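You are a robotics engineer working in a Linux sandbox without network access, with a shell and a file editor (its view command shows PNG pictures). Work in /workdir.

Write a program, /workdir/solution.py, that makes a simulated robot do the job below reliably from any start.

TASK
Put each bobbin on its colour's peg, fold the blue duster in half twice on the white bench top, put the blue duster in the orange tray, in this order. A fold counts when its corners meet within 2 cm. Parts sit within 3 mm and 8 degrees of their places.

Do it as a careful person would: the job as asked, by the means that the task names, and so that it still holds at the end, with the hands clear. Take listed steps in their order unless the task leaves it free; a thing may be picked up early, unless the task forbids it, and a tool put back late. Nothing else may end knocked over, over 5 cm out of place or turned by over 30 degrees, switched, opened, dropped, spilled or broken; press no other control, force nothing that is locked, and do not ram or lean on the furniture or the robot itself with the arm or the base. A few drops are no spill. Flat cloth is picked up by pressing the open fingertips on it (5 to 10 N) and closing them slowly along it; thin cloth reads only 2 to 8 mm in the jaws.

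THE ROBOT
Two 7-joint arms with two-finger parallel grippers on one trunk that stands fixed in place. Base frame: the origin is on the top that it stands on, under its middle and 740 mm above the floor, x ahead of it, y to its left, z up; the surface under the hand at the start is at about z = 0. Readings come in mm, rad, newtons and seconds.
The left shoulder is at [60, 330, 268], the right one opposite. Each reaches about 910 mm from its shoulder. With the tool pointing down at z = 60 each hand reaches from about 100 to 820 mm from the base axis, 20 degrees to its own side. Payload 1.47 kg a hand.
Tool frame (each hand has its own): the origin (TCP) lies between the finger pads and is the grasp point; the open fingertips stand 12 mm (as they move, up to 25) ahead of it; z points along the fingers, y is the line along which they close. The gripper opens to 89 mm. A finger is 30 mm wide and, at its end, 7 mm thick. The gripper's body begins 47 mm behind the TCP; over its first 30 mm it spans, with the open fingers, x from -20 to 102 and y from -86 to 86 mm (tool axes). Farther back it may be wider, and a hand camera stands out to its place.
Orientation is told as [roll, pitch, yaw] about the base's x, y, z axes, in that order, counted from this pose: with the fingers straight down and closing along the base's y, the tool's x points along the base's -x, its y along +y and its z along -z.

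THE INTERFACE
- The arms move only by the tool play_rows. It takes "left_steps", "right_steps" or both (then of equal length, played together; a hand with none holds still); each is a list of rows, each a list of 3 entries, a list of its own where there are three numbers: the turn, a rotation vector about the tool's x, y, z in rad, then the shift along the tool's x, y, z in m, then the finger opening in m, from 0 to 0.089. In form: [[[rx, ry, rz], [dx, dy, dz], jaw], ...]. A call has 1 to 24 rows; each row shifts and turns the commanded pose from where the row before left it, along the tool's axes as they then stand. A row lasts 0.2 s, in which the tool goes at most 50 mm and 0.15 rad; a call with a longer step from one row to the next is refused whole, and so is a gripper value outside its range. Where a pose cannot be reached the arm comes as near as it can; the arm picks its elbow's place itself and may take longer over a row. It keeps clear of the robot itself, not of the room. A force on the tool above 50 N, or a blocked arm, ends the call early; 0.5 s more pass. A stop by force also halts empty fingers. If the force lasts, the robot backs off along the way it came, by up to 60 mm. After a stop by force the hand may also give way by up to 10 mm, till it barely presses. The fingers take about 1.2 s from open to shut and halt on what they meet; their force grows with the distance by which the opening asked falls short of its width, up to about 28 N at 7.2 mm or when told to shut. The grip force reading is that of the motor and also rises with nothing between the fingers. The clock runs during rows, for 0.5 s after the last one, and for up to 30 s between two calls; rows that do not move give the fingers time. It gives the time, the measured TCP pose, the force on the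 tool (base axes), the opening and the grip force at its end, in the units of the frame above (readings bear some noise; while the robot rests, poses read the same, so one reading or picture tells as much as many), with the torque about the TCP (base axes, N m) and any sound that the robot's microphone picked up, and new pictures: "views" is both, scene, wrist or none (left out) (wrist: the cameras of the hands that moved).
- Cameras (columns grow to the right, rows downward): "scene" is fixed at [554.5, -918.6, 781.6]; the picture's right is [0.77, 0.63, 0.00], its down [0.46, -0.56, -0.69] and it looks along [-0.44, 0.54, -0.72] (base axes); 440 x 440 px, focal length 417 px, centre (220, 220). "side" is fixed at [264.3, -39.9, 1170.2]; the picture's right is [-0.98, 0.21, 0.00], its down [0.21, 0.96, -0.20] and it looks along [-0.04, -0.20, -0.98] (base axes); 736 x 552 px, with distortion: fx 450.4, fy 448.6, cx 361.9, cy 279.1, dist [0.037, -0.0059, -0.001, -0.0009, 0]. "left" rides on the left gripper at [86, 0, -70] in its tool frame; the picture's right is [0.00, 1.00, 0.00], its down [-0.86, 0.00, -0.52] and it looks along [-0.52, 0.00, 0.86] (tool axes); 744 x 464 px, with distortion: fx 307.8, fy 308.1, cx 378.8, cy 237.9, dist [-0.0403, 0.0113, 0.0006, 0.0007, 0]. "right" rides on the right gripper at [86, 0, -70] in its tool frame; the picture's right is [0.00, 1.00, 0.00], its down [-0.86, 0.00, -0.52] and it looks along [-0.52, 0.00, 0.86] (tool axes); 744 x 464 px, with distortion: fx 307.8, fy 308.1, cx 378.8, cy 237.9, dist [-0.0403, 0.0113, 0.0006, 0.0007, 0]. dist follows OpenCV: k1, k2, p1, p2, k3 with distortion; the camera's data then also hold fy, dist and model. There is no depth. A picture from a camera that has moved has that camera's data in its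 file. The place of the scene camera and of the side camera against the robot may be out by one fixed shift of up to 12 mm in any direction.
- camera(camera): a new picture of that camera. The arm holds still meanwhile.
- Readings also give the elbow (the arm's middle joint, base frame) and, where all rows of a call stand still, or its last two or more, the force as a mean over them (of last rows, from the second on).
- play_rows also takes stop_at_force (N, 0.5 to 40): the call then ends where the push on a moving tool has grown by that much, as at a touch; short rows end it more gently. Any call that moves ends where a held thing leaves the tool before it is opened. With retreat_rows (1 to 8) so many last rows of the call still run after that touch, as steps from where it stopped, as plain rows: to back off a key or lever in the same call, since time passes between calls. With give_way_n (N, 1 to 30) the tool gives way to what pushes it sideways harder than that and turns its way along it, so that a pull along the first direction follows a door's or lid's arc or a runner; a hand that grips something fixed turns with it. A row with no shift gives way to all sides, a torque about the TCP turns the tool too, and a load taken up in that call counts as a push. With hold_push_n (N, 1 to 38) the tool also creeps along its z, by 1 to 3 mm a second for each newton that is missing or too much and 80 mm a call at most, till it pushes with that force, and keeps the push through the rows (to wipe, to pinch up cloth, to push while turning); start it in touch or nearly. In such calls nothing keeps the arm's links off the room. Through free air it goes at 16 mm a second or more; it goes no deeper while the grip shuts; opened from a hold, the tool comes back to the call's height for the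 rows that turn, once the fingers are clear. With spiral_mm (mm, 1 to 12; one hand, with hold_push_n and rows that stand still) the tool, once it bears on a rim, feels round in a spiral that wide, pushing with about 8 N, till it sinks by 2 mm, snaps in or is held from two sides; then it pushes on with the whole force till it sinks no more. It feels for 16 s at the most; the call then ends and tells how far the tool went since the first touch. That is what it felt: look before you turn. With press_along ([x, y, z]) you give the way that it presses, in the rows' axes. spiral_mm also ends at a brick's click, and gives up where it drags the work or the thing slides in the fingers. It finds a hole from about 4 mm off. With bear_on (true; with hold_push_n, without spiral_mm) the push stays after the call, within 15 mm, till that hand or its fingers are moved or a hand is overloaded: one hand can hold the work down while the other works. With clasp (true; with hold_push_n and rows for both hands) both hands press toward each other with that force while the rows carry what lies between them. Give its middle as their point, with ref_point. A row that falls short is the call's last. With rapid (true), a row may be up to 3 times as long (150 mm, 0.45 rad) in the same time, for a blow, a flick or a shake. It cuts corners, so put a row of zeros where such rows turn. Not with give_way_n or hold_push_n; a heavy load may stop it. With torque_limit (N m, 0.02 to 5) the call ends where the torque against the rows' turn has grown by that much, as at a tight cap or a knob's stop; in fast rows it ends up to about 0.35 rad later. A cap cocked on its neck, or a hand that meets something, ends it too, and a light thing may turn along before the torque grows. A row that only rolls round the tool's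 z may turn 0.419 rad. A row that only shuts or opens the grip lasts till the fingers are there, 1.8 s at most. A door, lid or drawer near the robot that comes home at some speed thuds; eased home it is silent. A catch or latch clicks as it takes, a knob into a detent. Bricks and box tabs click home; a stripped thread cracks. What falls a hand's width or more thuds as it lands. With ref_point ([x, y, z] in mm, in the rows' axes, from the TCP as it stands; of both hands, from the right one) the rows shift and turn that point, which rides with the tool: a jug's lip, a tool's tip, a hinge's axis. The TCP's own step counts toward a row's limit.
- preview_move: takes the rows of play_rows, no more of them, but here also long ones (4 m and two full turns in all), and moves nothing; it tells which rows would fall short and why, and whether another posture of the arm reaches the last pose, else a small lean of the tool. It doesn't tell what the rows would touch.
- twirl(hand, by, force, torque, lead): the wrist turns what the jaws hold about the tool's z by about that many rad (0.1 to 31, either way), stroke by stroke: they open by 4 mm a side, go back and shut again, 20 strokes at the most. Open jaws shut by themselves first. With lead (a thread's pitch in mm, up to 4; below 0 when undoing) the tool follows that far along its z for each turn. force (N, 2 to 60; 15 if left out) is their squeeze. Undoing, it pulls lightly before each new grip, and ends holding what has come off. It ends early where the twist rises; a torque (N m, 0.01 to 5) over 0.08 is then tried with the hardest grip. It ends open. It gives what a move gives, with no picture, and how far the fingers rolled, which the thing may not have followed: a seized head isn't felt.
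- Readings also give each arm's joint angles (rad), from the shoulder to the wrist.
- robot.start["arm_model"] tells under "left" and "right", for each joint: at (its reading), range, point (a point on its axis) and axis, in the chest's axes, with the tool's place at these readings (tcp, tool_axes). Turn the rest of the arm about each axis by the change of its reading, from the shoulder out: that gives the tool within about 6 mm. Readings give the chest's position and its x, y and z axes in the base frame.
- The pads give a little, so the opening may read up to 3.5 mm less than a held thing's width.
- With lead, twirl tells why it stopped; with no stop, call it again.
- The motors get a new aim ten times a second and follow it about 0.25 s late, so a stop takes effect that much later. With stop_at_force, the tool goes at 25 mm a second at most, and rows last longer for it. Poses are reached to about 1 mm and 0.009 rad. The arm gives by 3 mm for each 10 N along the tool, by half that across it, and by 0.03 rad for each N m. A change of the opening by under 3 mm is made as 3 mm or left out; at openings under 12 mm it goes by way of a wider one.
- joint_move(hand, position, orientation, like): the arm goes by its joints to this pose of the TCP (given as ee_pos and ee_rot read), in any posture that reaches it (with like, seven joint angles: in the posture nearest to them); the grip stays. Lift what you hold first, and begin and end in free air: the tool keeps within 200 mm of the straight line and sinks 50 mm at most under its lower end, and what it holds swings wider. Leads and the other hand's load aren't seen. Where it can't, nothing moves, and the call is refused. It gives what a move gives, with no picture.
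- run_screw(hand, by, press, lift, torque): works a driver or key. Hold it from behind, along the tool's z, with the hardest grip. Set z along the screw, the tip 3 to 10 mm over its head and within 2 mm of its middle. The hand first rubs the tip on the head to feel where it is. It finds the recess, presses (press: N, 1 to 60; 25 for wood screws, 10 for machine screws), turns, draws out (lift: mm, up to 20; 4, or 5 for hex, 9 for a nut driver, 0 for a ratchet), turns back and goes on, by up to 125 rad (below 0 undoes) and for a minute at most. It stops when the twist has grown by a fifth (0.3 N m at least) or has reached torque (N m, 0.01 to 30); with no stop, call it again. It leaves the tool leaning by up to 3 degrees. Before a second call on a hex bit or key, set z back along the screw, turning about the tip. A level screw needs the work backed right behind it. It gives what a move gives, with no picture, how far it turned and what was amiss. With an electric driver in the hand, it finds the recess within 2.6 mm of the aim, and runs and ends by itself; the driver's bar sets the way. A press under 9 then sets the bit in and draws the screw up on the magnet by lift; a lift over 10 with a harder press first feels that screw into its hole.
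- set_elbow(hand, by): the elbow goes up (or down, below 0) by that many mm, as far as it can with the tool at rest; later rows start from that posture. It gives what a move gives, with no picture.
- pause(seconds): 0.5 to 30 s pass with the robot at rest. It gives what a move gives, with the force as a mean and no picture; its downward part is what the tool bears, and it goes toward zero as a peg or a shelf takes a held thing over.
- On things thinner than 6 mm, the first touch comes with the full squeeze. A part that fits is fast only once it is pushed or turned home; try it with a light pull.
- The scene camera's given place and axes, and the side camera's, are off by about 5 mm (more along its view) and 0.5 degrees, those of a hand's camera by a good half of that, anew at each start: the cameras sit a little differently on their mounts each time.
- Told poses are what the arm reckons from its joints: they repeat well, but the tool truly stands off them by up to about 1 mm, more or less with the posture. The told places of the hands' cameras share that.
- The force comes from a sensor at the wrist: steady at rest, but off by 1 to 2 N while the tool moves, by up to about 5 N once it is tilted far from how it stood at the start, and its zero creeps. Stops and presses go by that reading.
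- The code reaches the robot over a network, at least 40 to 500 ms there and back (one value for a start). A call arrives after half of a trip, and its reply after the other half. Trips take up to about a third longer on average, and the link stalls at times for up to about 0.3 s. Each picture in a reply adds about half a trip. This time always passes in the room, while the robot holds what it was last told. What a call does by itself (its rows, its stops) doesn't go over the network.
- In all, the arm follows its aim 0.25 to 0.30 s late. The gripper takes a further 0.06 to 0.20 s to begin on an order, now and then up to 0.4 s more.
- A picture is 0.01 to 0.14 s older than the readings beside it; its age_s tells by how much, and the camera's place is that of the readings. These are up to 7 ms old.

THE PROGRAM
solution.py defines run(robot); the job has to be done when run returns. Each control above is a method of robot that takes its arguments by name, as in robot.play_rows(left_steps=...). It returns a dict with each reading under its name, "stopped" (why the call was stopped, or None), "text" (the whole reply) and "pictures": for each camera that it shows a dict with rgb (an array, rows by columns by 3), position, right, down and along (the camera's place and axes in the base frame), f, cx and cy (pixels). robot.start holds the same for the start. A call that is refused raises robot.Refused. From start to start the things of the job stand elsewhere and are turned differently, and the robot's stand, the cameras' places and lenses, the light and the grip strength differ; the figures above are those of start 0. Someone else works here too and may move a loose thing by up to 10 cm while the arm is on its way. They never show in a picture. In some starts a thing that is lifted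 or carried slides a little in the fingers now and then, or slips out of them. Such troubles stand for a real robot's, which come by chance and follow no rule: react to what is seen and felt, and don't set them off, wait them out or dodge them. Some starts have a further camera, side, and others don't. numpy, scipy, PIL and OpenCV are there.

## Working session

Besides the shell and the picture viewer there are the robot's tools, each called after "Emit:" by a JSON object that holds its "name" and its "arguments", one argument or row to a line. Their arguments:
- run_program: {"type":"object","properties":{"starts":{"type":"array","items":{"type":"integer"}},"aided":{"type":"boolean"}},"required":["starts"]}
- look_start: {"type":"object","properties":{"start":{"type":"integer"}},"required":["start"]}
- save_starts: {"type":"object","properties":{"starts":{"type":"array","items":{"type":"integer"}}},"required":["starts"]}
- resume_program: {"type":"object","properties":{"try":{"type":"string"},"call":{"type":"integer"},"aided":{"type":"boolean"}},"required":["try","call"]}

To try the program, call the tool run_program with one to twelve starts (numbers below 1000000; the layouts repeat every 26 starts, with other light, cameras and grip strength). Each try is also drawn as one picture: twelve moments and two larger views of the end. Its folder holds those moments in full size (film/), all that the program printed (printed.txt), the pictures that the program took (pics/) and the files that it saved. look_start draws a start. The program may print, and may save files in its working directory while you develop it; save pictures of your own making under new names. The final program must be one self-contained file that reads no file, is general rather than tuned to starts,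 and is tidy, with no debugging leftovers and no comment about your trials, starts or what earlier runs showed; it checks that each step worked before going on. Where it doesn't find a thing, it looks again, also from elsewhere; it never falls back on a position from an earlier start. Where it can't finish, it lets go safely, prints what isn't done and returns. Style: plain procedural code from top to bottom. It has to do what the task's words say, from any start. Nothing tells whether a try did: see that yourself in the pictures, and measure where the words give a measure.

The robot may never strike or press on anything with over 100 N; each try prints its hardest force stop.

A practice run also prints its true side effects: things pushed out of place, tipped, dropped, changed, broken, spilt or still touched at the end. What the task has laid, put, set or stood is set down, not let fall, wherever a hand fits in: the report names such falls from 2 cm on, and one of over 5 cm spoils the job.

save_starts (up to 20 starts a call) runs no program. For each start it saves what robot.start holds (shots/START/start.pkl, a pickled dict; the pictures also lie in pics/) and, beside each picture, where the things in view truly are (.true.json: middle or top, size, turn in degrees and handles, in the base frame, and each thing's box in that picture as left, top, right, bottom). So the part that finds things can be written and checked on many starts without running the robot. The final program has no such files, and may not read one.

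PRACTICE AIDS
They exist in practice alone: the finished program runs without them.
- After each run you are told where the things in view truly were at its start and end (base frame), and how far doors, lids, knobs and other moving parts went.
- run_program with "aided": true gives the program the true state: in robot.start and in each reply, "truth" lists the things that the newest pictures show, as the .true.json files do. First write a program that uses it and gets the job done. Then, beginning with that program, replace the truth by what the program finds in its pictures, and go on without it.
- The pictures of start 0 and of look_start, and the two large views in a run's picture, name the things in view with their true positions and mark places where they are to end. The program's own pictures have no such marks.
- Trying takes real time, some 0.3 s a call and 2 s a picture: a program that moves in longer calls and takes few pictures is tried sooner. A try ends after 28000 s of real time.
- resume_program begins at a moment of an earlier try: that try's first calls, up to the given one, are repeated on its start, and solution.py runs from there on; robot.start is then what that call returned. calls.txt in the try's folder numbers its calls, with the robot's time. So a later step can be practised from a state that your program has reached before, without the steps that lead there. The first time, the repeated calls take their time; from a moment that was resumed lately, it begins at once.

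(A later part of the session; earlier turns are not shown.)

Emit:
{"name": "run_program", "arguments": {
  "starts": [26,30,31,33,40,67,76,28,35,43,47,37],
  "aided": true
}}

```text
start 26: the program ran to its end; ended at 1401 s after 764 calls; force stops 0; side effects: none; picture: runs/035_start26/film.png
truly, at the start (base frame, mm): bobbin holder middle [61.0, -539.0, 24.0], turned 91.0 degrees; red wire bobbin middle [276.0, -560.0, 23.0], turned 75.0 degrees; white wire bobbin middle [372.0, -533.0, 23.0], turned -3.0 degrees; green wire bobbin middle [382.0, -600.0, 23.0], turned 54.0 degrees; blue wire bobbin middle [393.0, -397.0, 23.0], turned 12.0 degrees; black wire bobbin middle [303.0, -465.0, 23.0], turned -161.0 degrees; yellow wire bobbin middle [319.0, -702.0, 23.0], turned 135.0 degrees; blue duster middle [256.0, -198.0, 19.0], its own corners [[223.0, -225.0, 1.0], [145.0, -143.0, 1.0], [313.0, -187.0, 1.0], [335.0, -334.0, 1.0]], 29% lying open; white bench top top [110.0, -260.0, 0.0], turned 90.0 degrees; cloth tray top [260.0, 125.0, 4.0], turned 90.0 degrees; orange tray middle [260.0, 125.0, 14.0], turned 90.0 degrees
truly, at the end (base frame, mm): bobbin holder middle [61.0, -539.0, 24.0], turned 91.0 degrees; red wire bobbin middle [96.0, -607.0, 33.0], turned 39.0 degrees; white wire bobbin middle [95.0, -539.0, 33.0], turned -49.0 degrees; green wire bobbin middle [93.0, -471.0, 33.0], turned 17.0 degrees; blue wire bobbin middle [28.0, -608.0, 33.0], turned -68.0 degrees; black wire bobbin middle [27.0, -540.0, 33.0], turned 129.0 degrees; yellow wire bobbin middle [26.0, -472.0, 33.0], turned 104.0 degrees; blue duster middle [206.0, -267.0, 8.0], its own corners [[216.0, -476.0, 1.0], [185.0, -168.0, 18.0],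 [288.0, -141.0, 6.0], [334.0, -372.0, 6.0]], 47% lying open; white bench top top [110.0, -260.0, 0.0], turned 90.0 degrees; cloth tray top [260.0, 125.0, 4.0], turned 90.0 degrees

start 30: the program ran to its end; ended at 1362 s after 752 calls; force stops 0; side effects: none; picture: runs/035_start30/film.png
truly, at the start (base frame, mm): bobbin holder middle [160.0, -516.0, 24.0], turned -129.0 degrees; red wire bobbin middle [328.0, -571.0, 23.0], turned -82.0 degrees; white wire bobbin middle [347.0, -631.0, 23.0], turned -179.0 degrees; green wire bobbin middle [414.0, -568.0, 23.0], turned 57.0 degrees; blue wire bobbin middle [273.0, -268.0, 23.0], turned 21.0 degrees; black wire bobbin middle [392.0, -347.0, 23.0], turned 103.0 degrees; yellow wire bobbin middle [460.0, -298.0, 23.0], turned -175.0 degrees; blue duster middle [353.0, -66.0, 20.0], its own corners [[337.0, -98.0, 1.0], [237.0, -42.0, 1.0], [439.0, -57.0, 1.0], [414.0, -201.0, 5.0]], 24% lying open; white bench top top [160.0, -110.0, 0.0], turned 90.0 degrees; cloth tray top [310.0, 275.0, 4.0], turned 90.0 degrees; orange tray middle [310.0, 275.0, 14.0], turned 90.0 degrees
truly, at the end (base frame, mm): bobbin holder middle [160.0, -516.0, 24.0], turned -129.0 degrees; red wire bobbin middle [177.0, -441.0, 33.0], turned -98.0 degrees; white wire bobbin middle [134.0, -494.0, 33.0], turned 162.0 degrees; green wire bobbin middle [91.0, -547.0, 33.0], turned 9.0 degrees; blue wire bobbin middle [230.0, -485.0, 33.0], turned -38.0 degrees; black wire bobbin middle [187.0, -537.0, 33.0], turned 47.0 degrees; yellow wire bobbin middle [143.0, -590.0, 33.0], turned 122.0 degrees; blue duster middle [276.0, -203.0, 3.0], its own corners [[245.0, -360.0, 2.0], [239.0, -47.0, 2.0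], [431.0, -13.0, 2.0], [427.0, -385.0, 1.0]], 66% lying open; white bench top top [160.0, -110.0, 0.0], turned 90.0 degrees; cloth tray top [310.0, 275.0, 4.0], turned 90.0 degrees; orange tray middle [310.0, 275.0, 14.0], turned 90.0 degrees

start 31: the program ran to its end; ended at 1199 s after 656 calls; force stops 0; side effects: none; picture: runs/035_start31/film.png
truly, at the start (base frame, mm): bobbin holder middle [126.0, -522.0, 24.0], turned -145.0 degrees; red wire bobbin middle [301.0, -405.0, 23.0], turned -169.0 degrees; white wire bobbin middle [376.0, -380.0, 23.0], turned 94.0 degrees; green wire bobbin middle [445.0, -443.0, 23.0], turned 78.0 degrees; blue wire bobbin middle [459.0, -559.0, 23.0], turned -165.0 degrees; black wire bobbin middle [307.0, -549.0, 23.0], turned -34.0 degrees; yellow wire bobbin middle [311.0, -623.0, 23.0], turned 65.0 degrees; blue duster middle [319.0, -166.0, 20.0], its own corners [[309.0, -204.0, 1.0], [209.0, -157.0, 3.0], [372.0, -148.0, 1.0], [393.0, -298.0, 1.0]], 27% lying open; white bench top top [160.0, -210.0, 0.0], turned 90.0 degrees; cloth tray top [310.0, 175.0, 4.0], turned 90.0 degrees; orange tray middle [310.0, 175.0, 14.0], turned 90.0 degrees
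truly, at the end (base frame, mm): bobbin holder middle [125.0, -522.0, 24.0], turned -145.0 degrees; red wire bobbin middle [162.0, -455.0, 33.0], turned 158.0 degrees; white wire bobbin middle [106.0, -494.0, 33.0], turned 29.0 degrees; green wire bobbin middle [51.0, -533.0, 33.0], turned 2.0 degrees; blue wire bobbin middle [201.0, -512.0, 33.0], turned 172.0 degrees; black wire bobbin middle [145.0, -551.0, 33.0], turned -61.0 degrees; yellow wire bobbin middle [89.0, -589.0, 33.0], turned 31.0 degrees; blue duster middle [343.0, 225.0, 14.0], its own corners [[433.0, 115.0, 5.0], [442.0, 223.0, 23.0], [470.0, 234.0, 34.0], [436.0, 116.0, 7.0]], 29% lying open; white bench top top [160.0, -210.0, 0.0], turned 90.0 degrees; cloth tray top [310.0, 175.0, 4.0], turned 90.0 degrees; orange tray middle [310.0, 175.0, 14.0], turned 90.0 degrees

start 33: the program ran to its end; ended at 1383 s after 807 calls; force stops 0; side effects: none; picture: runs/035_start33/film.png
truly, at the start (base frame, mm): bobbin holder middle [89.0, -621.0, 24.0], turned -140.0 degrees; red wire bobbin middle [269.0, -486.0, 23.0], turned 5.0 degrees; white wire bobbin middle [331.0, -596.0, 23.0], turned -25.0 degrees; green wire bobbin middle [393.0, -530.0, 23.0], turned 11.0 degrees; blue wire bobbin middle [320.0, -742.0, 23.0], turned -18.0 degrees; black wire bobbin middle [412.0, -442.0, 23.0], turned 98.0 degrees; yellow wire bobbin middle [397.0, -740.0, 23.0], turned -12.0 degrees; blue duster middle [237.0, -260.0, 22.0], its own corners [[225.0, -280.0, 1.0], [135.0, -226.0, 2.0], [280.0, -255.0, 16.0], [265.0, -369.0, 9.0]], 19% lying open; cloth tray top [260.0, 125.0, 4.0], turned 90.0 degrees; orange tray middle [260.0, 125.0, 14.0], turned 90.0 degrees
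truly, at the end (base frame, mm): bobbin holder middle [89.0, -621.0, 24.0], turned -140.0 degrees; red wire bobbin middle [119.0, -551.0, 33.0], turned -33.0 degrees; white wire bobbin middle [67.0, -595.0, 33.0], turned -70.0 degrees; green wire bobbin middle [15.0, -638.0, 33.0], turned -56.0 degrees; blue wire bobbin middle [163.0, -603.0, 33.0], turned -45.0 degrees; black wire bobbin middle [110.0, -647.0, 33.0], turned 87.0 degrees; yellow wire bobbin middle [58.0, -691.0, 33.0], turned -46.0 degrees; blue duster middle [190.0, -338.0, 11.0], its own corners [[185.0, -431.0, 1.0], [228.0, -350.0, 2.0], [153.0, -118.0, 9.0], [317.0, -271.0, 1.0]], 37% lying open; white bench top top [110.0, -260.0, 0.0], turned 90.0 degrees; cloth tray top [260.0, 125.0, 4.0], turned 90.0 degrees

start 40: the program ran to its end; ended at 1273 s after 687 calls; force stops 0; side effects: none; picture: runs/035_start40/film.png
truly, at the start (base frame, mm): bobbin holder middle [185.0, -574.0, 24.0], turned -92.0 degrees; red wire bobbin middle [357.0, -519.0, 23.0], turned 92.0 degrees; white wire bobbin middle [304.0, -596.0, 23.0], turned -72.0 degrees; green wire bobbin middle [285.0, -744.0, 23.0], turned -40.0 degrees; blue wire bobbin middle [378.0, -658.0, 23.0], turned -31.0 degrees; black wire bobbin middle [454.0, -329.0, 23.0], turned 165.0 degrees; yellow wire bobbin middle [348.0, -381.0, 23.0], turned 54.0 degrees; blue duster middle [322.0, -200.0, 23.0], its own corners [[298.0, -220.0, 1.0], [249.0, -110.0, 2.0], [377.0, -234.0, 10.0], [281.0, -305.0, 12.0]], 20% lying open; white bench top top [160.0, -210.0, 0.0], turned 90.0 degrees; cloth tray top [310.0, 175.0, 4.0], turned 90.0 degrees; orange tray middle [310.0, 175.0, 14.0], turned 90.0 degrees
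truly, at the end (base frame, mm): bobbin holder middle [185.0, -574.0, 24.0], turned -92.0 degrees; red wire bobbin middle [153.0, -505.0, 33.0], turned 65.0 degrees; white wire bobbin middle [150.0, -573.0, 33.0], turned -94.0 degrees; green wire bobbin middle [149.0, -642.0, 33.0], turned -54.0 degrees; blue wire bobbin middle [221.0, -507.0, 33.0], turned -33.0 degrees; black wire bobbin middle [219.0, -575.0, 33.0], turned 111.0 degrees; yellow wire bobbin middle [217.0, -643.0, 33.0], turned -3.0 degrees; blue duster middle [245.0, -298.0, 12.0], its own corners [[226.0, -84.0, 11.0], [226.0, -379.0, 18.0], [425.0, -434.0, 4.0], [230.0, -365.0, 28.0]], 29% lying open; white bench top top [160.0, -210.0, 0.0], turned 90.0 degrees; cloth tray top [310.0, 175.0, 4.0], turned 90.0 degrees

start 67: the program ran to its end; ended at 1362 s after 903 calls; force stops 0; side effects: none; picture: runs/035_start67/film.png
truly, at the start (base frame, mm): bobbin holder middle [37.0, -172.0, 24.0], turned 177.0 degrees; red wire bobbin middle [450.0, -150.0, 23.0], turned 56.0 degrees; white wire bobbin middle [348.0, -174.0, 23.0], turned -65.0 degrees; green wire bobbin middle [463.0, -498.0, 23.0], turned -85.0 degrees; blue wire bobbin middle [262.0, -433.0, 23.0], turned -79.0 degrees; black wire bobbin middle [283.0, -312.0, 23.0], turned -74.0 degrees; yellow wire bobbin middle [371.0, -435.0, 23.0], turned 89.0 degrees; blue duster middle [350.0, 18.0, 22.0], its own corners [[341.0, -5.0, 1.0], [232.0, 32.0, 8.0], [376.0, 26.0, 20.0], [421.0, -102.0, 1.0]], 21% lying open; white bench top top [160.0, -10.0, 0.0], turned 90.0 degrees; cloth tray top [310.0, 375.0, 4.0], turned 90.0 degrees
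truly, at the end (base frame, mm): bobbin holder middle [36.0, -172.0, 24.0], turned 177.0 degrees; red wire bobbin middle [106.0, -142.0, 33.0], turned 88.0 degrees; white wire bobbin middle [38.0, -138.0, 33.0], turned -48.0 degrees; green wire bobbin middle [-30.0, -134.0, 33.0], turned 88.0 degrees; blue wire bobbin middle [103.0, -209.0, 33.0], turned 10.0 degrees; black wire bobbin middle [35.0, -206.0, 33.0], turned 22.0 degrees; yellow wire bobbin middle [-33.0, -202.0, 33.0], turned -127.0 degrees; blue duster middle [319.0, 359.0, 9.0], its own corners [[409.0, 267.0, 5.0], [418.0, 256.0, 6.0], [407.0, 249.0, 12.0], [407.0, 290.0, 5.0]], 26% lying open; white bench top top [160.0, -10.0, 0.0], turned 90.0 degrees; cloth tray top [310.0, 375.0, 4.0], turned 90.0 degrees; orange tray middle [310.0, 375.0, 14.0], turned 90.0 degrees
solution.py:1054: RuntimeWarning: overflow encountered in multiply
  distance = cell * cv2.distanceTransform(1 - dark, cv2.DIST_L2, 3)

start 76: the program ran to its end; ended at 855 s after 651 calls; force stops 0; side effects: none; picture: runs/035_start76/film.png
truly, at the start (base frame, mm): bobbin holder middle [188.0, -115.0, 24.0], turned -6.0 degrees; red wire bobbin middle [442.0, -328.0, 23.0], turned -144.0 degrees; white wire bobbin middle [371.0, -118.0, 23.0], turned -110.0 degrees; green wire bobbin middle [221.0, -339.0, 23.0], turned -69.0 degrees; blue wire bobbin middle [316.0, -249.0, 23.0], turned 134.0 degrees; black wire bobbin middle [409.0, -201.0, 23.0], turned -172.0 degrees; yellow wire bobbin middle [318.0, -343.0, 23.0], turned -85.0 degrees; blue duster middle [355.0, 122.0, 21.0], its own corners [[334.0, 92.0, 1.0], [254.0, 175.0, 1.0], [418.0, 119.0, 1.0], [441.0, -18.0, 9.0]], 24% lying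 open; white bench top top [160.0, 90.0, 0.0], turned 90.0 degrees; cloth tray top [310.0, 475.0, 4.0], turned 90.0 degrees
truly, at the end (base frame, mm): bobbin holder middle [187.0, -115.0, 24.0], turned -6.0 degrees; red wire bobbin middle [116.0, -141.0, 33.0], turned -73.0 degrees; white wire bobbin middle [184.0, -149.0, 33.0], turned -89.0 degrees; green wire bobbin middle [251.0, -156.0, 33.0], turned 7.0 degrees; blue wire bobbin middle [122.0, -74.0, 33.0], turned -162.0 degrees; black wire bobbin middle [190.0, -81.0, 33.0], turned -129.0 degrees; yellow wire bobbin middle [258.0, -88.0, 33.0], turned 99.0 degrees; blue duster middle [315.0, 148.0, 3.0], its own corners [[471.0, 341.0, 1.0], [488.0, -33.0, 19.0], [288.0, -40.0, 3.0], [225.0, 327.0, 4.0]], 72% lying open; white bench top top [160.0, 90.0, 0.0], turned 90.0 degrees; cloth tray top [310.0, 475.0, 4.0], turned 90.0 degrees; orange tray middle [310.0, 475.0, 14.0], turned 90.0 degrees

start 28: the program ran to its end; ended at 1169 s after 670 calls; force stops 0; side effects: wiping cloth is still touched; picture: runs/035_start28/film.png
truly, at the start (base frame, mm): bobbin holder middle [42.0, -574.0, 24.0], turned 119.0 degrees; red wire bobbin middle [241.0, -597.0, 23.0], turned -92.0 degrees; white wire bobbin middle [372.0, -545.0, 23.0], turned 60.0 degrees; green wire bobbin middle [269.0, -446.0, 23.0], turned -163.0 degrees; blue wire bobbin middle [381.0, -632.0, 23.0], turned 16.0 degrees; black wire bobbin middle [321.0, -782.0, 23.0], turned 26.0 degrees; yellow wire bobbin middle [404.0, -472.0, 23.0], turned -164.0 degrees; blue duster middle [264.0, -238.0, 22.0], its own corners [[248.0, -260.0, 1.0], [156.0, -190.0, 1.0], [355.0, -242.0, 6.0], [337.0, -379.0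, 1.0]], 21% lying open; white bench top top [110.0, -260.0, 0.0], turned 90.0 degrees; cloth tray top [260.0, 125.0, 4.0], turned 90.0 degrees; orange tray middle [260.0, 125.0, 14.0], turned 90.0 degrees
truly, at the end (base frame, mm): bobbin holder middle [42.0, -574.0, 24.0], turned 119.0 degrees; red wire bobbin middle [105.0, -617.0, 33.0], turned -116.0 degrees; white wire bobbin middle [71.0, -557.0, 33.0], turned 37.0 degrees; green wire bobbin middle [38.0, -499.0, 33.0], turned 129.0 degrees; blue wire bobbin middle [46.0, -650.0, 33.0], turned -28.0 degrees; black wire bobbin middle [12.0, -591.0, 33.0], turned -15.0 degrees; yellow wire bobbin middle [-21.0, -531.0, 33.0], turned 106.0 degrees; blue duster middle [169.0, -297.0, 17.0], its own corners [[309.0, -231.0, 9.0], [164.0, -437.0, 3.0], [200.0, -411.0, 5.0], [194.0, -136.0, 10.0]], 27% lying open; cloth tray top [260.0, 125.0, 4.0], turned 90.0 degrees

start 35: the program ran to its end; ended at 1356 s after 711 calls; force stops 0; side effects: none; picture: runs/035_start35/film.png
truly, at the start (base frame, mm): bobbin holder middle [64.0, -642.0, 24.0], turned 82.0 degrees; red wire bobbin middle [318.0, -804.0, 23.0], turned 108.0 degrees; white wire bobbin middle [279.0, -614.0, 23.0], turned 81.0 degrees; green wire bobbin middle [196.0, -484.0, 23.0], turned -12.0 degrees; blue wire bobbin middle [445.0, -698.0, 23.0], turned -126.0 degrees; black wire bobbin middle [209.0, -621.0, 23.0], turned 84.0 degrees; yellow wire bobbin middle [353.0, -479.0, 23.0], turned 96.0 degrees; blue duster middle [237.0, -256.0, 19.0], its own corners [[209.0, -275.0, 1.0], [154.0, -181.0, 1.0], [303.0, -281.0, 1.0], [219.0, -400.0, 1.0]], 25% lying open; cloth tray top [260.0, 125.0, 4.0],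 turned 90.0 degrees; orange tray middle [260.0, 125.0, 14.0], turned 90.0 degrees
truly, at the end (base frame, mm): bobbin holder middle [64.0, -642.0, 24.0], turned 82.0 degrees; red wire bobbin middle [88.0, -715.0, 33.0], turned 84.0 degrees; white wire bobbin middle [97.0, -647.0, 33.0], turned 50.0 degrees; green wire bobbin middle [106.0, -580.0, 33.0], turned -43.0 degrees; blue wire bobbin middle [20.0, -705.0, 33.0], turned -178.0 degrees; black wire bobbin middle [30.0, -638.0, 33.0], turned 22.0 degrees; yellow wire bobbin middle [40.0, -570.0, 33.0], turned 28.0 degrees; blue duster middle [249.0, -296.0, 4.0], its own corners [[389.0, -85.0, 1.0], [424.0, -464.0, 8.0], [164.0, -439.0, 38.0], [167.0, -136.0, 5.0]], 68% lying open; white bench top top [110.0, -260.0, 0.0], turned 90.0 degrees; cloth tray top [260.0, 125.0, 4.0], turned 90.0 degrees

start 43: the program ran to its end; ended at 1286 s after 843 calls; force stops 0; side effects: none; picture: runs/035_start43/film.png
truly, at the start (base frame, mm): bobbin holder middle [167.0, -542.0, 24.0], turned 75.0 degrees; red wire bobbin middle [317.0, -590.0, 23.0], turned 86.0 degrees; white wire bobbin middle [398.0, -742.0, 23.0], turned 107.0 degrees; green wire bobbin middle [357.0, -512.0, 23.0], turned 164.0 degrees; blue wire bobbin middle [434.0, -622.0, 23.0], turned -110.0 degrees; black wire bobbin middle [437.0, -508.0, 23.0], turned -92.0 degrees; yellow wire bobbin middle [447.0, -398.0, 23.0], turned 25.0 degrees; blue duster middle [325.0, -198.0, 20.0], its own corners [[295.0, -214.0, 1.0], [251.0, -109.0, 1.0], [366.0, -202.0, 1.0], [287.0, -307.0, 5.0]], 25% lying open; white bench top top [160.0, -210.0, 0.0], turned 90.0 degrees; cloth tray top [310.0, 175.0, 4.0], turned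 90.0 degrees; orange tray middle [310.0, 175.0, 14.0], turned 90.0 degrees
truly, at the end (base frame, mm): bobbin holder middle [167.0, -542.0, 24.0], turned 75.0 degrees; red wire bobbin middle [183.0, -617.0, 33.0], turned 65.0 degrees; white wire bobbin middle [200.0, -552.0, 33.0], turned 100.0 degrees; green wire bobbin middle [218.0, -486.0, 33.0], turned 158.0 degrees; blue wire bobbin middle [117.0, -600.0, 33.0], turned -135.0 degrees; black wire bobbin middle [134.0, -533.0, 33.0], turned -136.0 degrees; yellow wire bobbin middle [152.0, -468.0, 33.0], turned -22.0 degrees; blue duster middle [296.0, -184.0, 3.0], its own corners [[241.0, -398.0, 1.0], [475.0, -341.0, 10.0], [439.0, 32.0, 1.0], [262.0, -39.0, 2.0]], 74% lying open; white bench top top [160.0, -210.0, 0.0], turned 90.0 degrees; cloth tray top [310.0, 175.0, 4.0], turned 90.0 degrees

start 47: the program ran to its end; ended at 1101 s after 614 calls; force stops 0; side effects: wiping cloth is still touched; picture: runs/035_start47/film.png
truly, at the start (base frame, mm): bobbin holder middle [20.0, -535.0, 24.0], turned 27.0 degrees; red wire bobbin middle [313.0, -827.0, 23.0], turned 10.0 degrees; white wire bobbin middle [327.0, -435.0, 23.0], turned 161.0 degrees; green wire bobbin middle [365.0, -717.0, 23.0], turned -110.0 degrees; blue wire bobbin middle [286.0, -640.0, 23.0], turned 171.0 degrees; black wire bobbin middle [253.0, -487.0, 23.0], turned 32.0 degrees; yellow wire bobbin middle [388.0, -553.0, 23.0], turned 41.0 degrees; blue duster middle [228.0, -220.0, 22.0], its own corners [[225.0, -241.0, 1.0], [121.0, -198.0, 7.0], [276.0, -209.0, 15.0], [313.0, -351.0, 6.0]], 20% lying open; white bench top top [110.0, -260.0, 0.0], turned 90.0 degrees; cloth tray top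 [260.0, 125.0, 4.0], turned 90.0 degrees; orange tray middle [260.0, 125.0, 14.0], turned 90.0 degrees
truly, at the end (base frame, mm): bobbin holder middle [20.0, -535.0, 24.0], turned 27.0 degrees; red wire bobbin middle [-26.0, -596.0, 33.0], turned -35.0 degrees; white wire bobbin middle [35.0, -566.0, 33.0], turned 87.0 degrees; green wire bobbin middle [96.0, -535.0, 33.0], turned -138.0 degrees; blue wire bobbin middle [-57.0, -536.0, 33.0], turned 105.0 degrees; black wire bobbin middle [4.0, -505.0, 33.0], turned -36.0 degrees; yellow wire bobbin middle [65.0, -474.0, 33.0], turned -13.0 degrees; blue duster middle [184.0, -351.0, 8.0], its own corners [[217.0, -551.0, 13.0], [313.0, -343.0, 1.0], [207.0, -104.0, 14.0], [172.0, -405.0, 42.0]], 37% lying open; white bench top top [110.0, -260.0, 0.0], turned 90.0 degrees; cloth tray top [260.0, 125.0, 4.0], turned 90.0 degrees

start 37: the program ran to its end; ended at 1111 s after 601 calls; force stops 0; side effects: none; picture: runs/035_start37/film.png
truly, at the start (base frame, mm): bobbin holder middle [225.0, -561.0, 24.0], turned -120.0 degrees; red wire bobbin middle [206.0, -213.0, 23.0], turned -19.0 degrees; white wire bobbin middle [433.0, -327.0, 23.0], turned -70.0 degrees; green wire bobbin middle [466.0, -480.0, 23.0], turned -24.0 degrees; blue wire bobbin middle [292.0, -388.0, 23.0], turned 125.0 degrees; black wire bobbin middle [329.0, -310.0, 23.0], turned 125.0 degrees; yellow wire bobbin middle [452.0, -582.0, 23.0], turned 40.0 degrees; blue duster middle [326.0, -79.0, 21.0], its own corners [[310.0, -102.0, 1.0], [213.0, -52.0, 8.0], [370.0, -63.0, 1.0], [417.0, -200.0, 17.0]], 24% lying open; white bench top top [160.0, -110.0, 0.0], turned 90.0 degrees; cloth tray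 top [310.0, 275.0, 4.0], turned 90.0 degrees; orange tray middle [310.0, 275.0, 14.0], turned 90.0 degrees
truly, at the end (base frame, mm): bobbin holder middle [225.0, -561.0, 24.0], turned -120.0 degrees; red wire bobbin middle [229.0, -485.0, 33.0], turned -101.0 degrees; white wire bobbin middle [195.0, -544.0, 33.0], turned -128.0 degrees; green wire bobbin middle [161.0, -602.0, 33.0], turned -74.0 degrees; blue wire bobbin middle [289.0, -519.0, 33.0], turned 84.0 degrees; black wire bobbin middle [255.0, -578.0, 33.0], turned 69.0 degrees; yellow wire bobbin middle [220.0, -637.0, 33.0], turned 11.0 degrees; blue duster middle [315.0, -66.0, 4.0], its own corners [[248.0, -265.0, 3.0], [231.0, 43.0, 3.0], [472.0, 135.0, 14.0], [500.0, -235.0, 9.0]], 77% lying open; white bench top top [160.0, -110.0, 0.0], turned 90.0 degrees; cloth tray top [310.0, 275.0, 4.0], turned 90.0 degrees; orange tray middle [310.0, 275.0, 14.0], turned 90.0 degrees
```

```bash
cd /workdir; for d in runs/035_*; do echo "== $d"; grep -E "KEPT|VERDICT|DONE|GAVE|CRASH|TIME" $d/log.txt | sed -e 's/KEPT //' -e 's/^\[\([0-9]*\)|[0-9]*|c\([0-9]*\)\]/\1/' | awk '{ if ($2 ~ /^folds/) printf "%s:%s ", $1, substr($2,6,1); else printf "[%s] ", $0 } END {print ""}'; done
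```

```text
== runs/035_start26
[204 bobbins 204.40] 218:0 377:0 473:0 619:0 705:0 792:0 [882 VERDICT 1 True pic 119 bench (388, 388)] 882:1 [927 VERDICT 1 False pic 122 bench (387, 388)] 927:0 1012:0 1164:0 1252:0 1309:0 1400:0 [1400 TIME UP] 
== runs/035_start28
[198 bobbins 198.10] 208:0 357:0 [437 VERDICT 1 False pic 67 bench (425, 425)] 437:0 516:0 [591 VERDICT 1 True pic 86 bench (401, 401)] 591:1 [666 VERDICT 2 True pic 94 bench (47, 47)] 678:2 [740 VERDICT 2 True pic 100 tray (37, 38)] 754:2 [754 DONE (37, 38)] 765:0 833:0 988:0 1029:0 1169:0 [1169 TIME UP] 
== runs/035_start30
[210 bobbins 210.30] 219:0 370:0 [456 VERDICT 1 False pic 67 bench (411, 411)] 456:0 543:0 [620 VERDICT 1 False pic 86 bench (426, 426)] 620:0 708:0 798:0 941:0 1029:0 1116:0 1207:0 1361:0 [1361 TIME UP] 
== runs/035_start31
[186 bobbins 186.00] 196:0 338:0 [414 VERDICT 1 True pic 63 bench (390, 390)] 414:1 [493 VERDICT 2 False pic 71 bench (49, 50)] 493:0 559:0 718:0 802:0 955:0 [1031 VERDICT 1 True pic 134 bench (408, 408)] 1031:1 [1116 VERDICT 2 True pic 142 bench (105, 106)] 1132:2 [1198 VERDICT 2 False pic 148 bench (125, 128)] 1198:0 [1198 TIME UP] 
== runs/035_start33
[246 bobbins 246.30] 256:0 405:0 546:0 689:0 740:0 911:0 995:0 [1078 VERDICT 1 True pic 154 bench (404, 404)] 1078:1 [1153 VERDICT 2 True pic 162 bench (64, 65)] 1166:2 [1227 VERDICT 2 True pic 168 bench (128, 132)] 1242:2 1383:0 [1383 TIME UP] 
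== runs/035_start35
[189 bobbins 189.00] 203:0 360:0 [443 VERDICT 1 True pic 63 bench (394, 394)] 443:1 [530 VERDICT 2 True pic 71 bench (35, 35)] 547:2 673:0 762:0 923:0 1012:0 1102:0 1194:0 1356:0 [1356 TIME UP] 
== runs/035_start37
[178 bobbins 178.40] 189:0 358:0 513:0 654:0 814:0 874:0 1027:0 1111:0 [1111 TIME UP] 
== runs/035_start40
[187 bobbins 186.90] 196:0 212:0 353:0 534:0 625:0 718:0 785:0 871:0 1031:0 1122:0 1273:0 [1273 TIME UP] 
== runs/035_start43
[208 bobbins 208.50] 217:0 357:0 439:0 520:0 613:0 730:0 883:0 964:0 1050:0 1074:0 1095:0 1118:0 1138:0 1157:0 1178:0 1196:0 1218:0 1240:0 1259:0 1281:0 [1286 CRASH Traceback (most recent call last):] [    fold_duster(); trace("DONE", spread_true())] 
== runs/035_start47
[186 bobbins 186.50] 197:0 337:0 [413 VERDICT 1 True pic 63 bench (402, 402)] 413:1 [506 VERDICT 2 False pic 71 bench (51, 55)] 506:0 568:0 706:0 792:0 881:0 944:0 956:0 1101:0 [1101 TIME UP] 
== runs/035_start67
[370 bobbins 370.30] 386:0 528:0 [605 VERDICT 1 True pic 83 bench (394, 395)] 605:1 [691 VERDICT 2 True pic 91 bench (35, 41)] 707:2 [790 VERDICT 2 True pic 102 tray (41, 42)] 801:2 [801 DONE (41, 42)] 824:0 850:0 878:0 905:0 933:0 960:0 988:0 1016:0 1044:0 1072:0 1101:0 1130:0 1160:0 1190:0 1215:0 1242:0 1268:0 1298:0 1326:0 1354:0 [1362 CRASH Traceback (most recent call last):] [    fold_duster(); trace("DONE", spread_true())] 
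== runs/035_start76
[221 bobbins 221.20] 236:0 374:0 400:0 425:0 450:0 477:0 504:0 532:0 556:0 582:0 609:0 637:0 664:0 689:0 715:0 742:0 768:0 795:0 823:0 846:0 [855 CRASH Traceback (most recent call last):] [    fold_duster(); trace("DONE", spread_true())] 
```

```bash
cd /workdir && cat dev/l2.py dev/pv.py; cat src/40_cloth_see.py
```

```text
import sys,re,numpy as np
for s in sys.argv[1:]:
    for l in open(f'/workdir/runs/{s}/log.txt'):
        if re.search('touched|refused|tray \\(|KEPT|RESTORED|drift| seen ',l): continue
        l=re.sub(r'^\[(\d+)\|\d+\|c(\d+)\]\s+',r'c\2 ',l.rstrip()).replace(', ',',').replace('cloth ','').replace('.00','')
        print(re.sub(r'\s+',' ',l)[:165])
"""pv.py RUN call[:zoomx,zoomy,size] ... raw picture taken at or before that call of the try"""
import sys,glob,cv2,numpy as np
run='/workdir/runs/'+sys.argv[1]
L=[l.split() for l in open(run+'/cams.txt')]
fs=sorted(glob.glob(run+'/pics/*.png'),key=lambda f:int(f.split('/')[-1].split('_')[0]))[-len(L):]
ims=[]
for a in sys.argv[2:]:
    c,*z=a.split(':'); k=max(i for i,l in enumerate(L) if int(l[1])<=int(c)); im=cv2.imread(fs[k])
    if z:
        x,y,w=map(int,z[0].split(',')); h=int(w*0.625); im=cv2.getRectSubPix(im,(w,h),(x,y))
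    im=cv2.resize(im,(int(im.shape[1]*400/im.shape[0]),400),interpolation=cv2.INTER_CUBIC)
    im=np.clip(255*(im/255.)**0.8*1.1,0,255).astype(np.uint8); cv2.putText(im,c,(4,16),0,0.6,(0,0,255),1); ims.append(im)
W=max(i.shape[1] for i in ims); ims=[np.pad(i,((0,0),(0,W-i.shape[1]),(0,0))) for i in ims]
n=3 if len(ims) in (3,5,6) or len(ims)>6 else min(2,len(ims)); ims+=[ims[0]*0]*(-len(ims)%n)
cv2.imwrite('/workdir/v/a.png',np.vstack([np.hstack(ims[i:i+n]) for i in range(0,len(ims),n)]))


# ---------------------------------------------------------------- duster and tray in pictures

def disc(diameter):
    return cv2.getStructuringElement(cv2.MORPH_ELLIPSE, (int(diameter) | 1,) * 2)


def see_duster(view, level=3.0, cell=1.5):
    """The duster's outline (counter-clockwise, a point every 1.5 mm), stripes and corners; None if it is not seen."""
    xy = grid((20, -950), (now["front"] + 120, 750), cell)
    colours, seen = sample(view, xy, level)
    red, green, blue = np.moveaxis(np.log(np.maximum(balanced(view, colours), 0.02)), -1, 0)
    tint, chill = (cv2.GaussianBlur(blue - other, (0, 0), 0.7) for other in (red, green))
    eye, free = view["place"], seen.copy()
    for height in (PLATE_TOP, PLATE_TOP + BOBBIN_HEIGHT):
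        scale = (eye[2] - level) / (eye[2] - height)
        free &= np.linalg.norm(xy - eye[:2] - scale * (peg_of("blue") - eye[:2]), axis=2) > DISC_RADIUS * scale + 2
    dark = cv2.morphologyEx((free & (tint > 0.26) & (chill > 0.12)).astype(np.uint8), cv2.MORPH_OPEN, disc(2))
    distance = cell * cv2.distanceTransform(1 - dark, cv2.DIST_L2, 3)
    bench = seen & (distance > 15) & (distance < 45) & (green > -0.6) & (np.abs(tint) < 0.15)
    if not bench.any():
        return None
    pale = free & (distance < 13) & (tint > np.median(tint[bench]) + 0.1) & (chill > np.median(chill[bench]) + 0.055)
    mask = cv2.morphologyEx(cv2.morphologyEx(dark | pale, cv2.MORPH_OPEN, disc(2)), cv2.MORPH_CLOSE, disc(8 / cell))
    contour = max(cv2.findContours(mask, cv2.RETR_EXTERNAL, cv2.CHAIN_APPROX_NONE)[0], key=cv2.contourArea, default=None)
    if contour is None or cv2.contourArea(contour) * cell ** 2 < 1500:
        return None
    cells = contour[::1 if cv2.contourArea(contour[..., ::-1].copy(), True) > 0 else -1, 0, ::-1]
    points = ndimage.gaussian_filter1d(xy[tuple(cells.T)], 0.8, axis=0, mode="wrap")
    lengths = np.concatenate([[0], np.cumsum(np.linalg.norm(np.diff(points, axis=0), axis=1))])
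    stations = np.arange(0, lengths[-1], 1.5)
    outline = np.column_stack([np.interp(stations, lengths, c) for c in points.T])
    hidden = cv2.dilate((~seen).astype(np.uint8), disc(10 / cell))[tuple(cells.T)]
    slopes = (cv2.Sobel(tint, cv2.CV_32F, 0, 1) + 1j * cv2.Sobel(tint, cv2.CV_32F, 1, 0)) ** 2
    inner = cv2.erode(mask, disc(8 / cell)) > 0
    duster = {"outline": outline, "hidden": np.interp(stations, lengths, hidden) > 0,
              "inner": xy[inner], "slopes": slopes[inner], "area": cv2.contourArea(outline.astype(np.float32))}
    duster["middle"] = duster["inner"].mean(axis=0) if inner.any() else outline.mean(axis=0)
    duster["corners"] = sorted(find_corners(duster), key=lambda corner: -corner["score"])
    return duster


def edge_from(points):
    """Fits the edge along points that lead away from a corner: a point on it, its direction and its visible length."""
    near = points[3:19]
    middle = near.mean(axis=0)
    direction = np.linalg.svd(near - middle)[2][0]
    direction *= np.sign(direction @ (near[-1] - near[0]))
    chords = points[8:] - points[:-8]
    astray = (chords @ direction < 0.8 * np.linalg.norm(chords, axis=1)) & (np.arange(len(chords)) > 2)
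    return middle, direction, 1.5 * (np.argmax(astray) + 5 if astray.any() else len(points))


def find_corners(duster):
    """The outline's points; a point scores near 1 if it is sharp, square and in line with the stripes, as a true corner is."""
    outline = duster["outline"]
    before, after = outline - np.roll(outline, 10, axis=0), np.roll(outline, -10, axis=0) - outline
    bends = wrap(np.degrees(np.arctan2(after[:, 1], after[:, 0]) - np.arctan2(before[:, 1], before[:, 0])))
    for i in np.flatnonzero((bends > 40) & (bends == ndimage.maximum_filter1d(bends, 21, mode="wrap"))):
        if duster["hidden"].take(np.arange(i - 14, i + 15), mode="wrap").any():
            continue
        middles, edges, lengths = zip(*(edge_from(outline.take(i + way * np.arange(80), axis=0, mode="wrap")) for way in (1, -1)))
        opening = wrap(heading(edges[1]) - heading(edges[0]))
        tip = outline[i]
        if 30 < opening < 150:
            tip = middles[0] + edges[0] * np.linalg.solve(np.column_stack([edges[0], -edges[1]]), middles[1] - middles[0])[0]
        blunt = norm(tip - outline[i])
        slopes = duster["slopes"][np.linalg.norm(duster["inner"] - outline[i], axis=1) < 42]
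        stripes = np.degrees(np.angle(slopes.sum())) / 2
        askew = np.mean([abs(wrap(4 * (heading(edge) - stripes))) / 4 for edge in edges])
        score = np.exp(-((opening - 90) / 25) ** 2 - (askew / 16) ** 2 - (max(blunt - 2.5, 0) / 2.5) ** 2)
        yield {"tip": tip if blunt < 6 else outline[i], "edges": edges, "lengths": lengths, "score": float(score),
               "inward": unit(unit(after[i]) - unit(before[i])) if score < 0.2 else unit(edges[0] + edges[1]),
               "index": i, "why": (opening, askew, blunt)}


def hem_between(duster, first, second):
    """How much of the shorter way round the outline between two corners is a straight hem, from 0 to 1."""
    count = len(duster["outline"])
    steps = (second["index"] - first["index"] + count // 2) % count - count // 2
    points = duster["outline"].take(first["index"] + np.arange(0, steps, 12 * np.sign(steps)), axis=0, mode="wrap")
    in_line = []
    for a, b in zip(points, points[2:]):
        slopes = duster["slopes"][np.linalg.norm(duster["inner"] - (a + b) / 2, axis=1) < 28]
        in_line.append(abs(wrap(4 * heading(b - a) - 2 * np.degrees(np.angle(slopes.sum())))) < 60)
    return np.mean(in_line) * (1.5 * abs(steps) < 1.2 * norm(first["tip"] - second["tip"]))


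def side_along(duster, direction):
    """The length of the duster's side that runs in a direction, told by the stripes."""
    crosses = abs(wrap(2 * heading(direction) - np.degrees(np.angle(duster["slopes"].sum())))) < 90
    return ACROSS_STRIPES if crosses else ALONG_STRIPES


def hem_middle(duster, corner, way):
    """The point half a side round the outline from a corner, and the way inward from there; None if that is no flat hem."""
    marks = duster["outline"].take(corner["index"] + way * np.arange(0, 150, 12), axis=0, mode="wrap")
    marks[0] = corner["tip"]
    lengths = np.concatenate([[0], np.cumsum(np.linalg.norm(np.diff(marks, axis=0), axis=1))])
    half = side_along(duster, marks[8] - marks[0]) / 2
    before, middle, beyond = (vec(*(np.interp(half + offset, lengths, c) for c in marks.T)) for offset in (-45, 0, 20))
    straight = norm(middle - marks[0]) / half
    hem = hem_between(duster, corner, {"index": corner["index"] + way * 140, "tip": marks[-1]})
    trace("hem", corner["tip"], corner["score"], middle, half, straight, hem, heading(beyond - before))
    along = unit(beyond - before)
    return (middle, way * across(along)) if straight > 0.975 and hem > 0.7 else None


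def hem_middles(duster):
    """Where to pinch the left and the right hem for the first fold; None unless they lie flat from the front corners on."""
    corners = [corner for corner in duster["corners"] if corner["score"] > 0.3 and corner["tip"][0] > duster["middle"][0]]
    for left, right in itertools.permutations(corners, 2):
        span = left["tip"] - right["tip"]
        if duster["area"] > 0.55 * DUSTER ** 2 and DUSTER - 70 < span[1] and norm(span) < DUSTER + 25:
            pinches = [hem_middle(duster, left, 1), hem_middle(duster, right, -1)]
            if all(pinches):
                return pinches
    return None


def quadrangle_of(duster):
    """The four corners of a squarish outline: front left, front right, back right, back left."""
    facing = wrap(4 * cv2.minAreaRect(duster["outline"].astype(np.float32))[2]) / 4
    return np.array([duster["outline"][(duster["outline"] @ toward(facing + turn)).argmax()] for turn in (45, -45, -135, 135)])


def see_front(view):
    """The x of the bench's very edge."""
    xy = grid((now["front"] - 25, view["place"][1] - 300), (now["front"] + 30, view["place"][1] + 300), 1.0)
    colours, seen = sample(view, xy, 0)
    shades = balanced(view, colours)
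    drop = -np.diff(shades[:, seen.all(axis=0) & is_bare(shades[:8]).all(axis=0)].sum(axis=(1, 2)))
    weights = np.maximum(drop - drop.max() / 2, 1e-6)
    return float(weights @ (xy[1:, 0, 0] - 0.5) / weights.sum())


def see_tray(view):
    """The tray's middle and turn, if all of it is in the picture; else None."""
    xy = grid((-50, -600), (now["front"] + 50, 800), 3.0)
    colours, seen = sample(view, xy, TRAY_RIM)
    mask = cv2.morphologyEx((colour_fit(balanced(view, colours), "copper") * seen > 0.4).astype(np.uint8), cv2.MORPH_OPEN, disc(2))
    contour = max(cv2.findContours(mask, cv2.RETR_EXTERNAL, cv2.CHAIN_APPROX_NONE)[0], key=cv2.contourArea, default=None)
    if contour is None:
        return None
    middle, size, turn = cv2.minAreaRect(xy[contour[:, 0, 1], contour[:, 0, 0]].astype(np.float32))
    trace("tray", middle, size, turn)
    return vec(*middle, wrap(4 * turn) / 4) if np.all(np.abs(np.array(size) - 2 * TRAY_HALF) < 25) else None
```

```bash
cd /workdir && python3 dev/l2.py 035_start26 | cut -c1-220 | head -120
```

```text
c5 survey right 463.50 1137 ([ 98. -500. 0.],(black,blue,red,yellow,green,white),0.40)
c7 survey right 463.50 1137 ([ 66. -540. 93.],(red,white,green,blue,black,yellow),0.95)
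c10 survey right 463.50 1137 ([ 58. -536. 87.],(red,white,green,blue,black,yellow),0.66)
c13 holder [ 58.3 -542.6 91. ] 332
c15 holder [ 62.5 -543.4 90.9] 344
c17 holder [ 63.4 -537.9 90.9] 331
c17 calibration [1.1 3. 1.6 0.1 0.2 0.2] [ 60.7 -540. 90.8] 0.08
c17 spots {red: [ 275.7 -560.2 0. ],yellow: [ 319. -703.4 0. ],green: [ 381.5 -601.2 0. ],blue: [ 393.3 -398.1 0. ],white: [ 371.1 -534.1 0. ],black: [ 302.7 -466.2 
c17 bobbin green [ 381.5 -601.2 0. ] pitch -15
c21 take green [ 381.5 -601.2 0. ] ([ 382.1 -600.5 0. ],0.93)
c23 take green [ 382.1 -600.5 0. ] ([ 382. -600.7 0. ],0.92)
c25 skim [ 382.1 -600.5 52.3] [ 185.9 -656.4 52.3] 206.62
c27 lifted 40.90
c30 holder [ 60. -539.8 90.8] 200
c32 holder [ 60.3 -539.9 90.8] 201
c32 truth over peg (93,-471,90) 0 peg [ 93.4 -471.4] H (61,-539,24) 91
c33 lowered [ 0.1 0.7 -0.8] (0.40,0,-1.80)
c36 seated green ([ 93. -471.6],0.93) [ 93.4 -471.4]
c36 bobbin yellow [ 319. -703.4 0. ] pitch -15
c40 take yellow [ 319. -703.4 0. ] ([ 319. -702.4 0. ],0.95)
c42 take yellow [ 319. -702.4 0. ] ([ 319.1 -701.8 0. ],0.96)
c44 skim [ 319.4 -703.1 52.9] [ 177.8 -592. 52.9] 193.73
c46 STOPPED play_rows stopped in row 4 (right hand): the held thing left the tool; the commanded pose is now the measured one (379.40,446.40,400.30) (-0.20,0.20,0.20
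c46 lifted 5.90
c46 bobbin yellow [ 178.3 -591. 0. ] pitch -15
c49 take yellow [ 178.3 -591. 0. ] ([ 181. -596. 0.],0.95)
c51 take yellow [ 181. -596. 0.] ([ 180.8 -596. 0. ],0.93)
c53 skim [ 181. -596.4 53.4] [ 195.3 -501.5 53.4] 172.37
c55 lifted 40.90
c58 holder [ 60.2 -540. 90.9] 197
c60 holder [ 60.2 -540. 90.9] 196
c60 truth over peg (26,-471,87) 0 peg [ 25.2 -472.5] H (61,-539,24) 91
c61 lowered [0. 0.2 1.4] (-0.40,0.40,-1.80)
c64 seated yellow ([ 24.7 -473.1],0.96) [ 25.2 -472.5]
c64 bobbin red [ 275.7 -560.2 0. ] pitch 0
c67 take red [ 275.7 -560.2 0. ] ([ 276.2 -560.2 0. ],0.91)
c69 take red [ 276.2 -560.2 0. ] ([ 276.2 -560.2 0. ],0.96)
c71 skim [ 276.2 -560.5 53.2] [ 177.4 -628.5 53.2] 84.81
c73 lifted 40.30
c76 holder [ 60.9 -540. 90.9] 134
c78 holder [ 61.2 -540. 90.7] 125
c78 truth over peg (96,-607,89) 0 peg [ 96. -607.6] H (61,-539,24) 91
c79 lowered [0. 0.3 0.6] (-0.10,0,-2.10)
c82 seated red ([ 95.6 -607.6],0.96) [ 96. -607.6]
c82 bobbin black [ 302.7 -466.2 0. ] pitch 0
c85 take black [ 302.7 -466.2 0. ] ([ 302.3 -466.1 0. ],0.76)
c87 take black [ 302.3 -466.1 0. ] ([ 302.4 -466.2 0. ],0.53)
c89 skim [ 302.5 -466.1 53. ] [ 178.9 -643.2 53. ] 183.30
c91 lifted 40.90
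c94 holder [ 60.4 -540. 90.8] 221
c96 holder [ 60.5 -540.1 90.8] 217
c96 truth over peg (27,-540,89) 0 peg [ 26.5 -540.6] H (61,-539,24) 91
c97 lowered [0.4 0.3 0.2] (-0.10,0.40,-1.50)
c100 seated black ([ 26.5 -541.4],0.75) [ 26.5 -540.6]
c100 bobbin white [ 371.1 -534.1 0. ] pitch 0
c104 take white [ 371.1 -534.1 0. ] ([ 371. -533.6 0. ],0.87)
c106 take white [ 371. -533.6 0. ] ([ 373.5 -534.8 0. ],0.57)
c108 skim [ 373.4 -534.9 53. ] [ 182.9 -607.9 53. ] 111.73
c110 lifted 40.30
c113 holder [ 60.6 -539.9 90.8] 208
c115 holder [ 60.4 -539.8 90.8] 206
c115 truth over peg (95,-537,89) 0 peg [ 94.4 -539.4] H (61,-539,24) 91
c116 lowered [ 0.6 -1.1 -0.1] (0.30,-0.60,-1.60)
c119 seated white ([ 94.1 -539.2],0.96) [ 94.4 -539.4]
c119 bobbin blue [ 393.3 -398.1 0. ] pitch 0
c123 take blue [ 393.3 -398.1 0. ] ([ 392.9 -397.1 0. ],0.87)
c125 take blue [ 392.9 -397.1 0. ] ([ 392.5 -396.9 0. ],0.93)
c127 skim [ 392.4 -396.5 53.1] [ 184.7 -645.1 53.1] 161.56
c129 lifted 40.90
c132 holder [ 60.7 -540.4 90.9] 116
c134 holder [ 61. -540. 90.7] 114
c134 truth over peg (27,-610,88) 0 peg [ 27.9 -608.4] H (61,-539,24) 91
c135 lowered [0.6 0.7 1.1] (-0.10,0,-2.10)
c138 seated blue ([ 27.6 -609.1],0.87) [ 27.9 -608.4]
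c147 survey ((223,-225,1),(145,-143,1),(313,-187,1),(335,-334,1)) 0.29 top 62
c150 corner right [ 249.7 -327.1] 0 None
c157 pinched right ((216,-231,1),(144,-144,1),(313,-187,1),(327,-344,3)) 0.30 top 63 r=[256,-291,20]/12.1
c160 hanging ((291,-61,343),(238,14,133),(365,-98,171),(332,-94,464)) 0.13 top 556 r=[304,-52,538]/12.1
c165 trailing ((266,-481,1),(286,-215,14),(415,-349,1),(333,-556,1)) 0.41 top 43 r=[305,-587,23]/12.1
c168 corner left [ 279.6 -219.9] 0.02 ([ 281.7 -216.7],0.02,(93,33),(70.37,11.46,6.78))
c175 pinched left ((256,-462,1),(295,-237,45),(413,-342,1),(333,-547,1)) 0.43 top 45 l=[286,-238,17]/3.2 r=[305,-586,23]/12.1
c177 stretched 199.33 True (0.30,-2.90,-0.20) (-0.80,3,-0.60)
c178 taut ((359,-344,225),(404,-57,411),(398,-224,108),(372,-517,295)) 0.23 top 411 l=[395,-58,384]/3.2 r=[396,-466,383]/12.4
c185 trailing ((215,-361,1),(231,-90,49),(324,-227,17),(206,-517,1)) 0.46 top 49 l=[221,-91,21]/3.2 r=[385,-342,324]/59.9
c188 corner right [ 341.4 -247.1] 0 None
c195 pinched right ((216,-360,1),(231,-90,49),(314,-228,33),(204,-516,4)) 0.46 top 52 l=[221,-91,21]/3.2 r=[324,-256,19]/3.2
c197 stretched 140.04 True (-0.10,-2.60,-0.10) (-0.40,2.40,-0.50)
c198 taut ((379,-143,53),(404,-122,411),(403,-378,396),(344,-452,101)) 0.12 top 416 l=[395,-117,384]/3.2 r=[395,-407,383]/3.2
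c203 spread ((411,-163,1),(186,-166,52),(192,-417,43),(337,-484,1)) 0.64 top 56 l=[177,-162,24]/3.2 r=[178,-441,25]/3.2
c221 survey ((411,-163,1),(218,-153,3),(209,-426,2),(337,-484,1)) 0.66 top 41 l=[380,446,375]/59.6
c221 pair 4.10 (([ 411.1 -166.2],0.99),([ 308.1 -546.2],0.01)) (131.62,190.86)
c226 corner left [ 411.1 -166.2] 0.99 ([ 410.5 -165.7],0.99,(97.50,120),(88.16,0.92,1.87))
c233 pinched left ((394,-180,18),(240,-140,3),(223,-409,4),(345,-477,1)) 0.64 top 39 l=[395,-181,17]/2.0
c237 corner right [ 308.1 -546.2] 0.01 None
c244 pinched right ((390,-194,18),(242,-163,3),(229,-432,5),(360,-486,14)) 0.59 top 42 l=[391,-196,17]/2.0 r=[304,-507,18]/3.2
c246 stretched 162.32 True (0.40,-2.70,-0.10) (-0.20,3.20,-0.70)
c247 taut ((394,-93,384),(370,-151,51),(358,-501,142),(437,-390,377)) 0.19 top 408 l=[395,-95,383]/2.3 r=[397,-430,384]/2.9
c252 spread ((175,-138,26),(414,-191,2),(292,-473,13),(230,-435,12)) 0.57 top 45 l=[176,-139,25]/2.0 r=[179,-459,26]/2.9
c270 survey ((188,-126,39),(414,-191,2),(291,-473,13),(229,-429,2)) 0.58 top 45 l=[381,445,375]/59.6
c273 corner right [ 415.7 -191.2] 0.81 ([ 416. -190.5],0.55,(105,120),(93.90,1.95,4.38))
c280 pinched right ((211,-112,40),(397,-202,19),(300,-470,12),(248,-416,2)) 0.57 top 42 l=[381,446,375]/59.6 r=[398,-202,18]/2.3
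c283 hanging ((311,-42,223),(305,-52,539),(302,8,233),(267,-136,44)) 0.16 top 561 l=[381,446,375]/59.6 r=[306,-52,538]/2.3
c288 trailing ((326,-336,6),(305,-587,24),(338,-321,25),(253,-197,1)) 0.48 top 46 l=[383,-150,325]/59.6 r=[306,-587,23]/2.3
c291 corner left [ 279.3 -174.2] 0.01 ([ 280.6 -174.5],0.01,(75,120),(130.36,24.82,0.89))
c298 pinched left ((333,-318,5),(305,-586,24),(345,-305,25),(251,-182,11)) 0.45 top 46 l=[271,-194,16]/2.3 r=[307,-587,23]/2.3
c300 stretched 235.85 True (0.40,-3.30,0) (-0.80,2.90,-0.70)
c301 taut ((403,-254,195),(394,-516,385),(440,-257,179),(374,-23,377)) 0.39 top 411 l=[395,-34,383]/2.3 r=[395,-516,384]/2.3
c308 trailing ((297,-303,3),(207,-539,15),(434,-317,1),(201,-77,18)) 0.64 top 51 l=[221,-91,23]/2.3 r=[385,-341,325]/59.9
c311 corner right [ 444.2 -306.6] 0.53 ([ 442.2 -306.7],0.36,(120,106.50),(109.97,9.98,2.22))
c318 pinched right ((297,-303,1),(214,-536,15),(421,-319,26),(201,-78,17)) 0.65 top 51 l=[221,-91,23]/2.3 r=[420,-308,19]/3.2
c320 stretched 148.27 True (0.30,-2.70,0.10) (-0.70,2.50,-0.70)
c321 taut ((385,-83,53),(387,-445,93),(388,-424,390),(391,-87,378)) 0.15 top 412 l=[394,-109,384]/2.3 r=[395,-415,383]/3.2
c326 spread ((420,-120,7),(386,-485,1),(174,-458,32),(174,-132,19)) 0.71 top 52 l=[176,-155,23]/2.3 r=[178,-447,26]/3.2
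c344 survey ((420,-120,7),(386,-485,1),(185,-469,11),(170,-141,3)) 0.71 top 28 l=[379,445,375]/59.9
c344 pair 4.19 (([ 420.1 -119.5],0.93),([ 370.9 -513.5],0.01)) (137.16,193.86)
c349 corner left [ 420.1 -119.5] 0.93 ([ 420.3 -121.5],0.87,(108,120),(97.23,3.61,1.59))
c356 pinched left ((402,-135,20),(399,-466,1),(201,-452,10),(191,-126,3)) 0.69 top 33 l=[405,-137,16]/2.3
c360 corner right [ 370.9 -513.5] 0.01 None
c367 pinched right ((401,-150,20),(404,-455,23),(208,-470,10),(197,-142,3)) 0.66 top 43 l=[403,-153,16]/2.3 r=[365,-470,18]/7.2
c369 stretched 154.64 True (0.30,-2.80,0.20) (-0.50,2.60,-0.80)
```

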